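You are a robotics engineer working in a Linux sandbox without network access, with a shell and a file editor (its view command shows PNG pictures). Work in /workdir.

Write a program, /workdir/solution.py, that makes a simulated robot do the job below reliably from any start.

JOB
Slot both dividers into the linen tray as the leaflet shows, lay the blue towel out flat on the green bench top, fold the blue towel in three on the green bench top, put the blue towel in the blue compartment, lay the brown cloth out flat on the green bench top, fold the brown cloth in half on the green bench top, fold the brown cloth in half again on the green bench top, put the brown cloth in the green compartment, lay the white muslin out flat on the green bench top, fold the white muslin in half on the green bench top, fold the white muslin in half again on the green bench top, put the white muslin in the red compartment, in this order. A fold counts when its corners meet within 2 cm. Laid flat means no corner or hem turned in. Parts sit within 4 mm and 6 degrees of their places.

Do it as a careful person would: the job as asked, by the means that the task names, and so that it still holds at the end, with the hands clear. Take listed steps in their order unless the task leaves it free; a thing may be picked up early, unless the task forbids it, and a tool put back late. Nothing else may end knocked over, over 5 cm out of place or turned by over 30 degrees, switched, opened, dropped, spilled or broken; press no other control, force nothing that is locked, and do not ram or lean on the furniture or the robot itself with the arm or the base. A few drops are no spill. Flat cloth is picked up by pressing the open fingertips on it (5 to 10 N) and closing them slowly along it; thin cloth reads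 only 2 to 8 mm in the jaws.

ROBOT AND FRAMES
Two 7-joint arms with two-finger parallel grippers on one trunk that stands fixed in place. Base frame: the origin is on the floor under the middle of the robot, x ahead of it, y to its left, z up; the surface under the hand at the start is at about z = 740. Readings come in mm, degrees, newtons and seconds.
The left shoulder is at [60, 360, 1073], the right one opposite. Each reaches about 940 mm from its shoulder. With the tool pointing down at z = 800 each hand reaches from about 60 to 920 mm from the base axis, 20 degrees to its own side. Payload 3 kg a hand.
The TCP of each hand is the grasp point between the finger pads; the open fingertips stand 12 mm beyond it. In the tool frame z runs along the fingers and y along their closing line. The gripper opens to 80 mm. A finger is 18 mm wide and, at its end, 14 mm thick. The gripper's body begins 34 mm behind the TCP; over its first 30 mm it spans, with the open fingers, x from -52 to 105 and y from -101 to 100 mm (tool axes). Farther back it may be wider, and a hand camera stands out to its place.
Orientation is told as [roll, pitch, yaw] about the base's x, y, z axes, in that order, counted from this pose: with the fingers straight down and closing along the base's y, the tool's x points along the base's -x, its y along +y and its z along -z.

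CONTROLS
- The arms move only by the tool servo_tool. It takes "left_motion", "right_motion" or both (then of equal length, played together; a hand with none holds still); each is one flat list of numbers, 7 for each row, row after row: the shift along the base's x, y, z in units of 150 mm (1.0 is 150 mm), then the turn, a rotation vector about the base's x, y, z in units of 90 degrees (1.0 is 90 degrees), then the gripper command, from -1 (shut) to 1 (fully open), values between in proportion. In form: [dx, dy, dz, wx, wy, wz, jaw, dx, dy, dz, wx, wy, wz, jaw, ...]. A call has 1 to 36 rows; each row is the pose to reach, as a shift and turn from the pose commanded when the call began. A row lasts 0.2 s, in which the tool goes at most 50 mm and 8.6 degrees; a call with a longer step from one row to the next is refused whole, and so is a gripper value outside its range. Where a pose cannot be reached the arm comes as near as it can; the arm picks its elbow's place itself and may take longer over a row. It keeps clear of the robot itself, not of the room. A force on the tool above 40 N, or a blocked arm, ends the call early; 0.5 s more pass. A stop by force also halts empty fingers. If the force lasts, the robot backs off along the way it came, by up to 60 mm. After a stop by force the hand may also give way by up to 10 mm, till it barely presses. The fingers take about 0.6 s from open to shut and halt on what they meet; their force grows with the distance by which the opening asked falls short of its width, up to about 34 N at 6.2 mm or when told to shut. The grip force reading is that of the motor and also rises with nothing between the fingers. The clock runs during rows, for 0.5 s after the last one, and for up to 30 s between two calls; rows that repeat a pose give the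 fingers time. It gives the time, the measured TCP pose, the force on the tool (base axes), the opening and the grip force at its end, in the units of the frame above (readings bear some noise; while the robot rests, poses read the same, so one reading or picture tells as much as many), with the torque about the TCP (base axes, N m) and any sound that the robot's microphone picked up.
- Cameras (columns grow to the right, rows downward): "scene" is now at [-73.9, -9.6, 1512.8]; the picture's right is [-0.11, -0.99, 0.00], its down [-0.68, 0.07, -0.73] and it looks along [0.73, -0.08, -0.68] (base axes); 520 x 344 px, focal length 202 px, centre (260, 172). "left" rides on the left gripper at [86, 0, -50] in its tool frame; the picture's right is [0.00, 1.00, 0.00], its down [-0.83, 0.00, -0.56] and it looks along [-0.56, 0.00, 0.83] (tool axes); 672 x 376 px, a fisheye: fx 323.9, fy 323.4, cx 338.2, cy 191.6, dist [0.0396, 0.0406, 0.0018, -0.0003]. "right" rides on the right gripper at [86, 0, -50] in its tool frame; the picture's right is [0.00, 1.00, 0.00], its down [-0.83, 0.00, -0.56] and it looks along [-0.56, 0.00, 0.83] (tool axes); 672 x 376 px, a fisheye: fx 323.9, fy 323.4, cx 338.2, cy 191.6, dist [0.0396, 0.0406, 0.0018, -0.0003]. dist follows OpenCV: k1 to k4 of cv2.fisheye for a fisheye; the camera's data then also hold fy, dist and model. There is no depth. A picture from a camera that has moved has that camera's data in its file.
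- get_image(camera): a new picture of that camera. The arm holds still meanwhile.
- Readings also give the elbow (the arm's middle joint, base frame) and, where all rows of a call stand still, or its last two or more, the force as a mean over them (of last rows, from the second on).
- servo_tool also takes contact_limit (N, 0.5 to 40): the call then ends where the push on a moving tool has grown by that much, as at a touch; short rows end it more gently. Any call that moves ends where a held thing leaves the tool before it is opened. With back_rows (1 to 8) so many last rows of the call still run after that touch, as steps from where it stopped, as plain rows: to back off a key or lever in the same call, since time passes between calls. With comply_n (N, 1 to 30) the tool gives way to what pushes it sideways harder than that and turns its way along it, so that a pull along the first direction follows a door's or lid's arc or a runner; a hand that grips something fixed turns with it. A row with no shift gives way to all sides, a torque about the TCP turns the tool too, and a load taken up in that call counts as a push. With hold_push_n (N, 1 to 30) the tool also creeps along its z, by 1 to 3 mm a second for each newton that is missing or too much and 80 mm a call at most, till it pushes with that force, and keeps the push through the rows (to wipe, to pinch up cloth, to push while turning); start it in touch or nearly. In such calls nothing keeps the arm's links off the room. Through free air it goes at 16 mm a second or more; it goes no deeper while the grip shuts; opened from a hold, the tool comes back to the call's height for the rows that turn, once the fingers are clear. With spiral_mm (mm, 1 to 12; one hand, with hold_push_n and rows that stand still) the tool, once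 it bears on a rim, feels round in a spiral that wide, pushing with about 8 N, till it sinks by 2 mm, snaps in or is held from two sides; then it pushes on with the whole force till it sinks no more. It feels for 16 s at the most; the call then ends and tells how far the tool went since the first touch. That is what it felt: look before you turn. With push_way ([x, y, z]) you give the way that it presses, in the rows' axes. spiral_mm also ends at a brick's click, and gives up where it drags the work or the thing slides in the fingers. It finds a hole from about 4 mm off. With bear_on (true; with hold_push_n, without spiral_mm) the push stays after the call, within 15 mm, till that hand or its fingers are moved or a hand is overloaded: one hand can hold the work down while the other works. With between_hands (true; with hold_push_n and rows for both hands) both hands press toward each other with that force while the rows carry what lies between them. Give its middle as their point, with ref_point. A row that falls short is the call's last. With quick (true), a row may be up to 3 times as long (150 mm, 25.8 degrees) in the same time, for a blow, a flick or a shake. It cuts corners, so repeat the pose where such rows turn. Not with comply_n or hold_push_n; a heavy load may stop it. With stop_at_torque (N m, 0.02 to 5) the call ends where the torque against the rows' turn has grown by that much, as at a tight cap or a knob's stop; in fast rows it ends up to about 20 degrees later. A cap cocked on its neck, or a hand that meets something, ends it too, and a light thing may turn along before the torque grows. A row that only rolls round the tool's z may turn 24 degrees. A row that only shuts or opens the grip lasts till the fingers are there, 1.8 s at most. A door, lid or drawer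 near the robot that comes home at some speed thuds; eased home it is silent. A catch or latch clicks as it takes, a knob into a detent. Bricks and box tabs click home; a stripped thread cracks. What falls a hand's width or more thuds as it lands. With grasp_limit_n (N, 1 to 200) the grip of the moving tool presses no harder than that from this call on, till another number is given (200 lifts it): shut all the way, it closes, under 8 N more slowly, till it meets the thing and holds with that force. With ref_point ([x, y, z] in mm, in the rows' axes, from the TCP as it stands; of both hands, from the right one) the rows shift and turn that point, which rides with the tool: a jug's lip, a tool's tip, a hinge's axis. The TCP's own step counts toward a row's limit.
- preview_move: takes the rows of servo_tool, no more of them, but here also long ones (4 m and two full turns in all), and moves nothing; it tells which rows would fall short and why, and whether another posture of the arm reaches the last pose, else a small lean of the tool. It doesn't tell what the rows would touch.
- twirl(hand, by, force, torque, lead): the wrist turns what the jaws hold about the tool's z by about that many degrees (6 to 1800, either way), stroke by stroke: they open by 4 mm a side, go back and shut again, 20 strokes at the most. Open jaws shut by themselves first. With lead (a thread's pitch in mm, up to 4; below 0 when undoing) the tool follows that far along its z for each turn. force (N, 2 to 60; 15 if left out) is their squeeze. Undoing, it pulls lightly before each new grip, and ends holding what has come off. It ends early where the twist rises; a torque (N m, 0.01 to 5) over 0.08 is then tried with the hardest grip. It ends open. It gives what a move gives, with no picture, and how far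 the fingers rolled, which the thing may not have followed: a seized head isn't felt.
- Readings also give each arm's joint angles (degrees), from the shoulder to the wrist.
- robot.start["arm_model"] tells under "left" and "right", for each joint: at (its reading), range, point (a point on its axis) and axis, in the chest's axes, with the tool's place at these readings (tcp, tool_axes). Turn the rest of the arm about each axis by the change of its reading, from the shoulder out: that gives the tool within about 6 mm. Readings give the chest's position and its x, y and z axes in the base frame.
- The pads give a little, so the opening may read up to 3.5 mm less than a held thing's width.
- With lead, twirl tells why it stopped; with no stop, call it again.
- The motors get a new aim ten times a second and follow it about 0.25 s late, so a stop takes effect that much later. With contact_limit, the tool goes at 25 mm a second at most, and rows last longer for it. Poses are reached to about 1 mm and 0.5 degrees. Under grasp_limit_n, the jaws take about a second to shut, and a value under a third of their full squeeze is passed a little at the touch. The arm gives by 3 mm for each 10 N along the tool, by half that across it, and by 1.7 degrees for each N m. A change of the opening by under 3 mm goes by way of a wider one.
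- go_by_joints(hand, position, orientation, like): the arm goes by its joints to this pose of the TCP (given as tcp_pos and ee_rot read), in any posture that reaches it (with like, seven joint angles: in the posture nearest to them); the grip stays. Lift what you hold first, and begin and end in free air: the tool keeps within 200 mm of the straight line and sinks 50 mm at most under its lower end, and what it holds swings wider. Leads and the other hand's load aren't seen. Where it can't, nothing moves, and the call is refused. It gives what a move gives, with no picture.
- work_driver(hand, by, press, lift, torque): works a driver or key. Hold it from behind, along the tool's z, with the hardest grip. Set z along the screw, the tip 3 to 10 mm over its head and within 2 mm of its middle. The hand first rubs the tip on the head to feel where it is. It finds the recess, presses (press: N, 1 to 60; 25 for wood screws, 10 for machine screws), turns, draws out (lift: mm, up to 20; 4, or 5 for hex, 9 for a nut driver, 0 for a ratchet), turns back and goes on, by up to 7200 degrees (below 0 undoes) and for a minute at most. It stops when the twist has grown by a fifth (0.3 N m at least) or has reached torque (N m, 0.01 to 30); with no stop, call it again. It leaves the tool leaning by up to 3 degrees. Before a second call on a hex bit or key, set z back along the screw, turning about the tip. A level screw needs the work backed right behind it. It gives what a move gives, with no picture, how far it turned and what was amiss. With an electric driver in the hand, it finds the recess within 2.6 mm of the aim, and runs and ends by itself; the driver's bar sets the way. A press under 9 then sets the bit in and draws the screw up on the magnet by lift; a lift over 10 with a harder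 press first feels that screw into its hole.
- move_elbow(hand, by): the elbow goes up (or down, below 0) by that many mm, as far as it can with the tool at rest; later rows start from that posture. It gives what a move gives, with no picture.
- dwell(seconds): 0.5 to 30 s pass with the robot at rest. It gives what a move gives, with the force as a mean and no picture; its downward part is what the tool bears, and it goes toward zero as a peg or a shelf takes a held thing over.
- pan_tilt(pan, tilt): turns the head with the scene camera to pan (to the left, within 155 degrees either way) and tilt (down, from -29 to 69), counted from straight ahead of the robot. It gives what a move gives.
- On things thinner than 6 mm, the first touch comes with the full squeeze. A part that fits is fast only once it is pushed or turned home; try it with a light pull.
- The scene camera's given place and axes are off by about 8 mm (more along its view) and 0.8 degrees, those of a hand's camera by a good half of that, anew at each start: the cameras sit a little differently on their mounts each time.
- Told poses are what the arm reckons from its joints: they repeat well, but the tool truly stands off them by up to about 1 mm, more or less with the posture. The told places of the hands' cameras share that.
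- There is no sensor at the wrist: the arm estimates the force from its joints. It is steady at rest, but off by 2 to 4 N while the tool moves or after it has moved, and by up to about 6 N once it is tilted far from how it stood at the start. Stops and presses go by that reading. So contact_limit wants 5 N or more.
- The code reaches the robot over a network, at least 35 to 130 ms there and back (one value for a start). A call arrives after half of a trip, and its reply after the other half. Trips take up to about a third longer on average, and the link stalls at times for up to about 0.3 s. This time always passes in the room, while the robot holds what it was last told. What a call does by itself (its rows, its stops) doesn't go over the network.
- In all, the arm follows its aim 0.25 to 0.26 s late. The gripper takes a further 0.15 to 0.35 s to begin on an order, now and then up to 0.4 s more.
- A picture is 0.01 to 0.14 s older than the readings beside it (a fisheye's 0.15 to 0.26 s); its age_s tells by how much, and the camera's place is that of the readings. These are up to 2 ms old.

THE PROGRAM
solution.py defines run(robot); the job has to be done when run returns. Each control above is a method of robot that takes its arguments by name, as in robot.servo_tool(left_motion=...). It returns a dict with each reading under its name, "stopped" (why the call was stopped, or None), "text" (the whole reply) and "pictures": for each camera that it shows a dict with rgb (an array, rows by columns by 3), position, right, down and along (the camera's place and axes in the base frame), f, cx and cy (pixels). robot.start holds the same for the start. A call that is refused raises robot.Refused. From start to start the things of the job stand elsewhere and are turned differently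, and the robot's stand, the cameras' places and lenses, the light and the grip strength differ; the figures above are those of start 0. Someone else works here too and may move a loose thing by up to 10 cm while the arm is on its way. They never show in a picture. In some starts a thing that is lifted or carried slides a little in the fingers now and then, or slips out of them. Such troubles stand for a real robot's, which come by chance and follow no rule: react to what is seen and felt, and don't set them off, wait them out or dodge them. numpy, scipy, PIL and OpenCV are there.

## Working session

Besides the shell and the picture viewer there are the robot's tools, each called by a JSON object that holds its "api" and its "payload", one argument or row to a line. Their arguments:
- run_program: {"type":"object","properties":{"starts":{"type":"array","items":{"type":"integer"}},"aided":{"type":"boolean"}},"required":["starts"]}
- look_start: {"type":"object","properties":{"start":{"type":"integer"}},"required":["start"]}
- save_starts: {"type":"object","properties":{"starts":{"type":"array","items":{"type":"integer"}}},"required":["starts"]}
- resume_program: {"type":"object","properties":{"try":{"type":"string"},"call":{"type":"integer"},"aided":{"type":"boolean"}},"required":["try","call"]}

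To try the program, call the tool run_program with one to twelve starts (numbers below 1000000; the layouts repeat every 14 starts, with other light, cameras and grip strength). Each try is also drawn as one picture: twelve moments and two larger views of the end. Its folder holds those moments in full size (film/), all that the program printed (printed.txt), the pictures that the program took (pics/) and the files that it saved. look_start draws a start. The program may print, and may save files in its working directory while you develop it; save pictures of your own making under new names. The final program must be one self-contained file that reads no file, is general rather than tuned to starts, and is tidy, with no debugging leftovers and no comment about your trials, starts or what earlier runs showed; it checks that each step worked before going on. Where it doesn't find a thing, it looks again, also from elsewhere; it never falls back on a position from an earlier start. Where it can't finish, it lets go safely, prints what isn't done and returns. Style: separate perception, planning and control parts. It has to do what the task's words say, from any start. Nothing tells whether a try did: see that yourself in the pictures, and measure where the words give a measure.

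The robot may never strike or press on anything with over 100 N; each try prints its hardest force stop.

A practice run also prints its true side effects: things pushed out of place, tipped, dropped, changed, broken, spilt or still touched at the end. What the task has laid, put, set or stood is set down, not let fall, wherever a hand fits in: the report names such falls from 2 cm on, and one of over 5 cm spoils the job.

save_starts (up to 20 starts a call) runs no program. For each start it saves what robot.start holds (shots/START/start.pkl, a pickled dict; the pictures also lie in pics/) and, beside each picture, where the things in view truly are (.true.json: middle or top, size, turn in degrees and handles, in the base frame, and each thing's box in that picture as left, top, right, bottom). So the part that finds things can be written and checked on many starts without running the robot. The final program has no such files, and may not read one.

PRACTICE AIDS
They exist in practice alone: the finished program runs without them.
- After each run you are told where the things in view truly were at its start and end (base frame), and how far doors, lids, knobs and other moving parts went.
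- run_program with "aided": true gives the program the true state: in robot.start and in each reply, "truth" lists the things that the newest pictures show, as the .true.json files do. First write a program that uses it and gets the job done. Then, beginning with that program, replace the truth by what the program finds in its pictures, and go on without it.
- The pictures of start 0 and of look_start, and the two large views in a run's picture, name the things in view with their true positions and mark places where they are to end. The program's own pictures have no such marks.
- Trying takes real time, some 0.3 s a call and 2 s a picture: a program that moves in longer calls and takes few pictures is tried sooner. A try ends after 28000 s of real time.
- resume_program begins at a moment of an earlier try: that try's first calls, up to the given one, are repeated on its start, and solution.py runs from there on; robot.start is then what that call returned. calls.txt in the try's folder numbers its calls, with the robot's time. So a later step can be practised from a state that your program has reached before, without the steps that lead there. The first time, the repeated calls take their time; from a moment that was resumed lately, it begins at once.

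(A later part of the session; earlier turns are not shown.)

View /tmp/b.png

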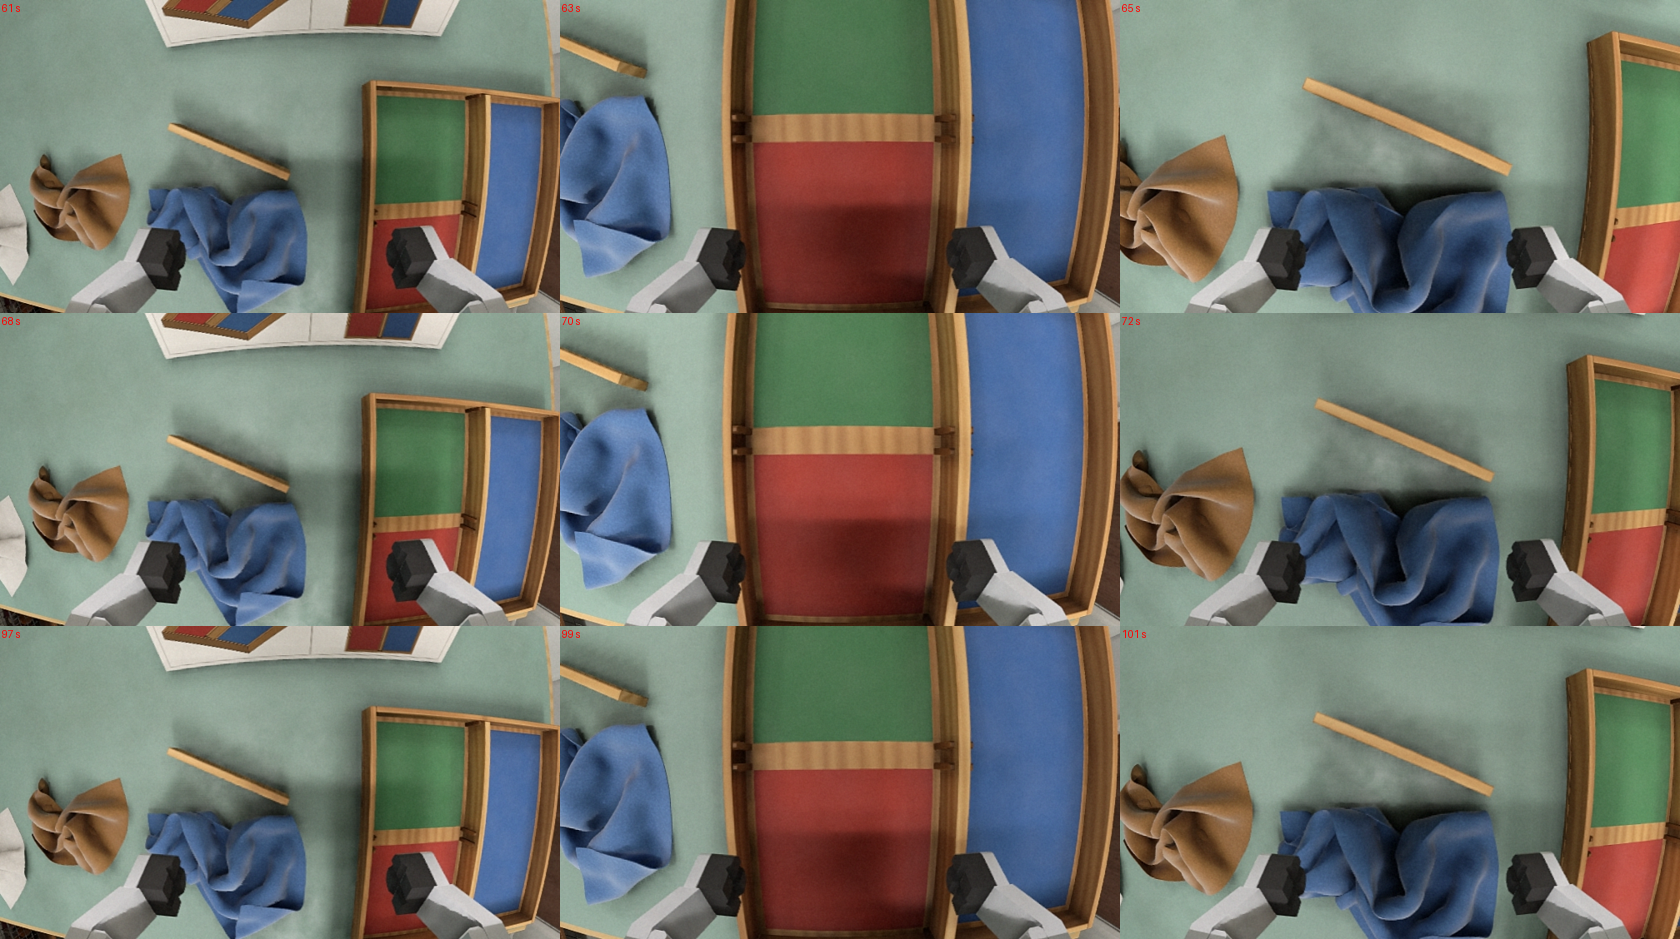

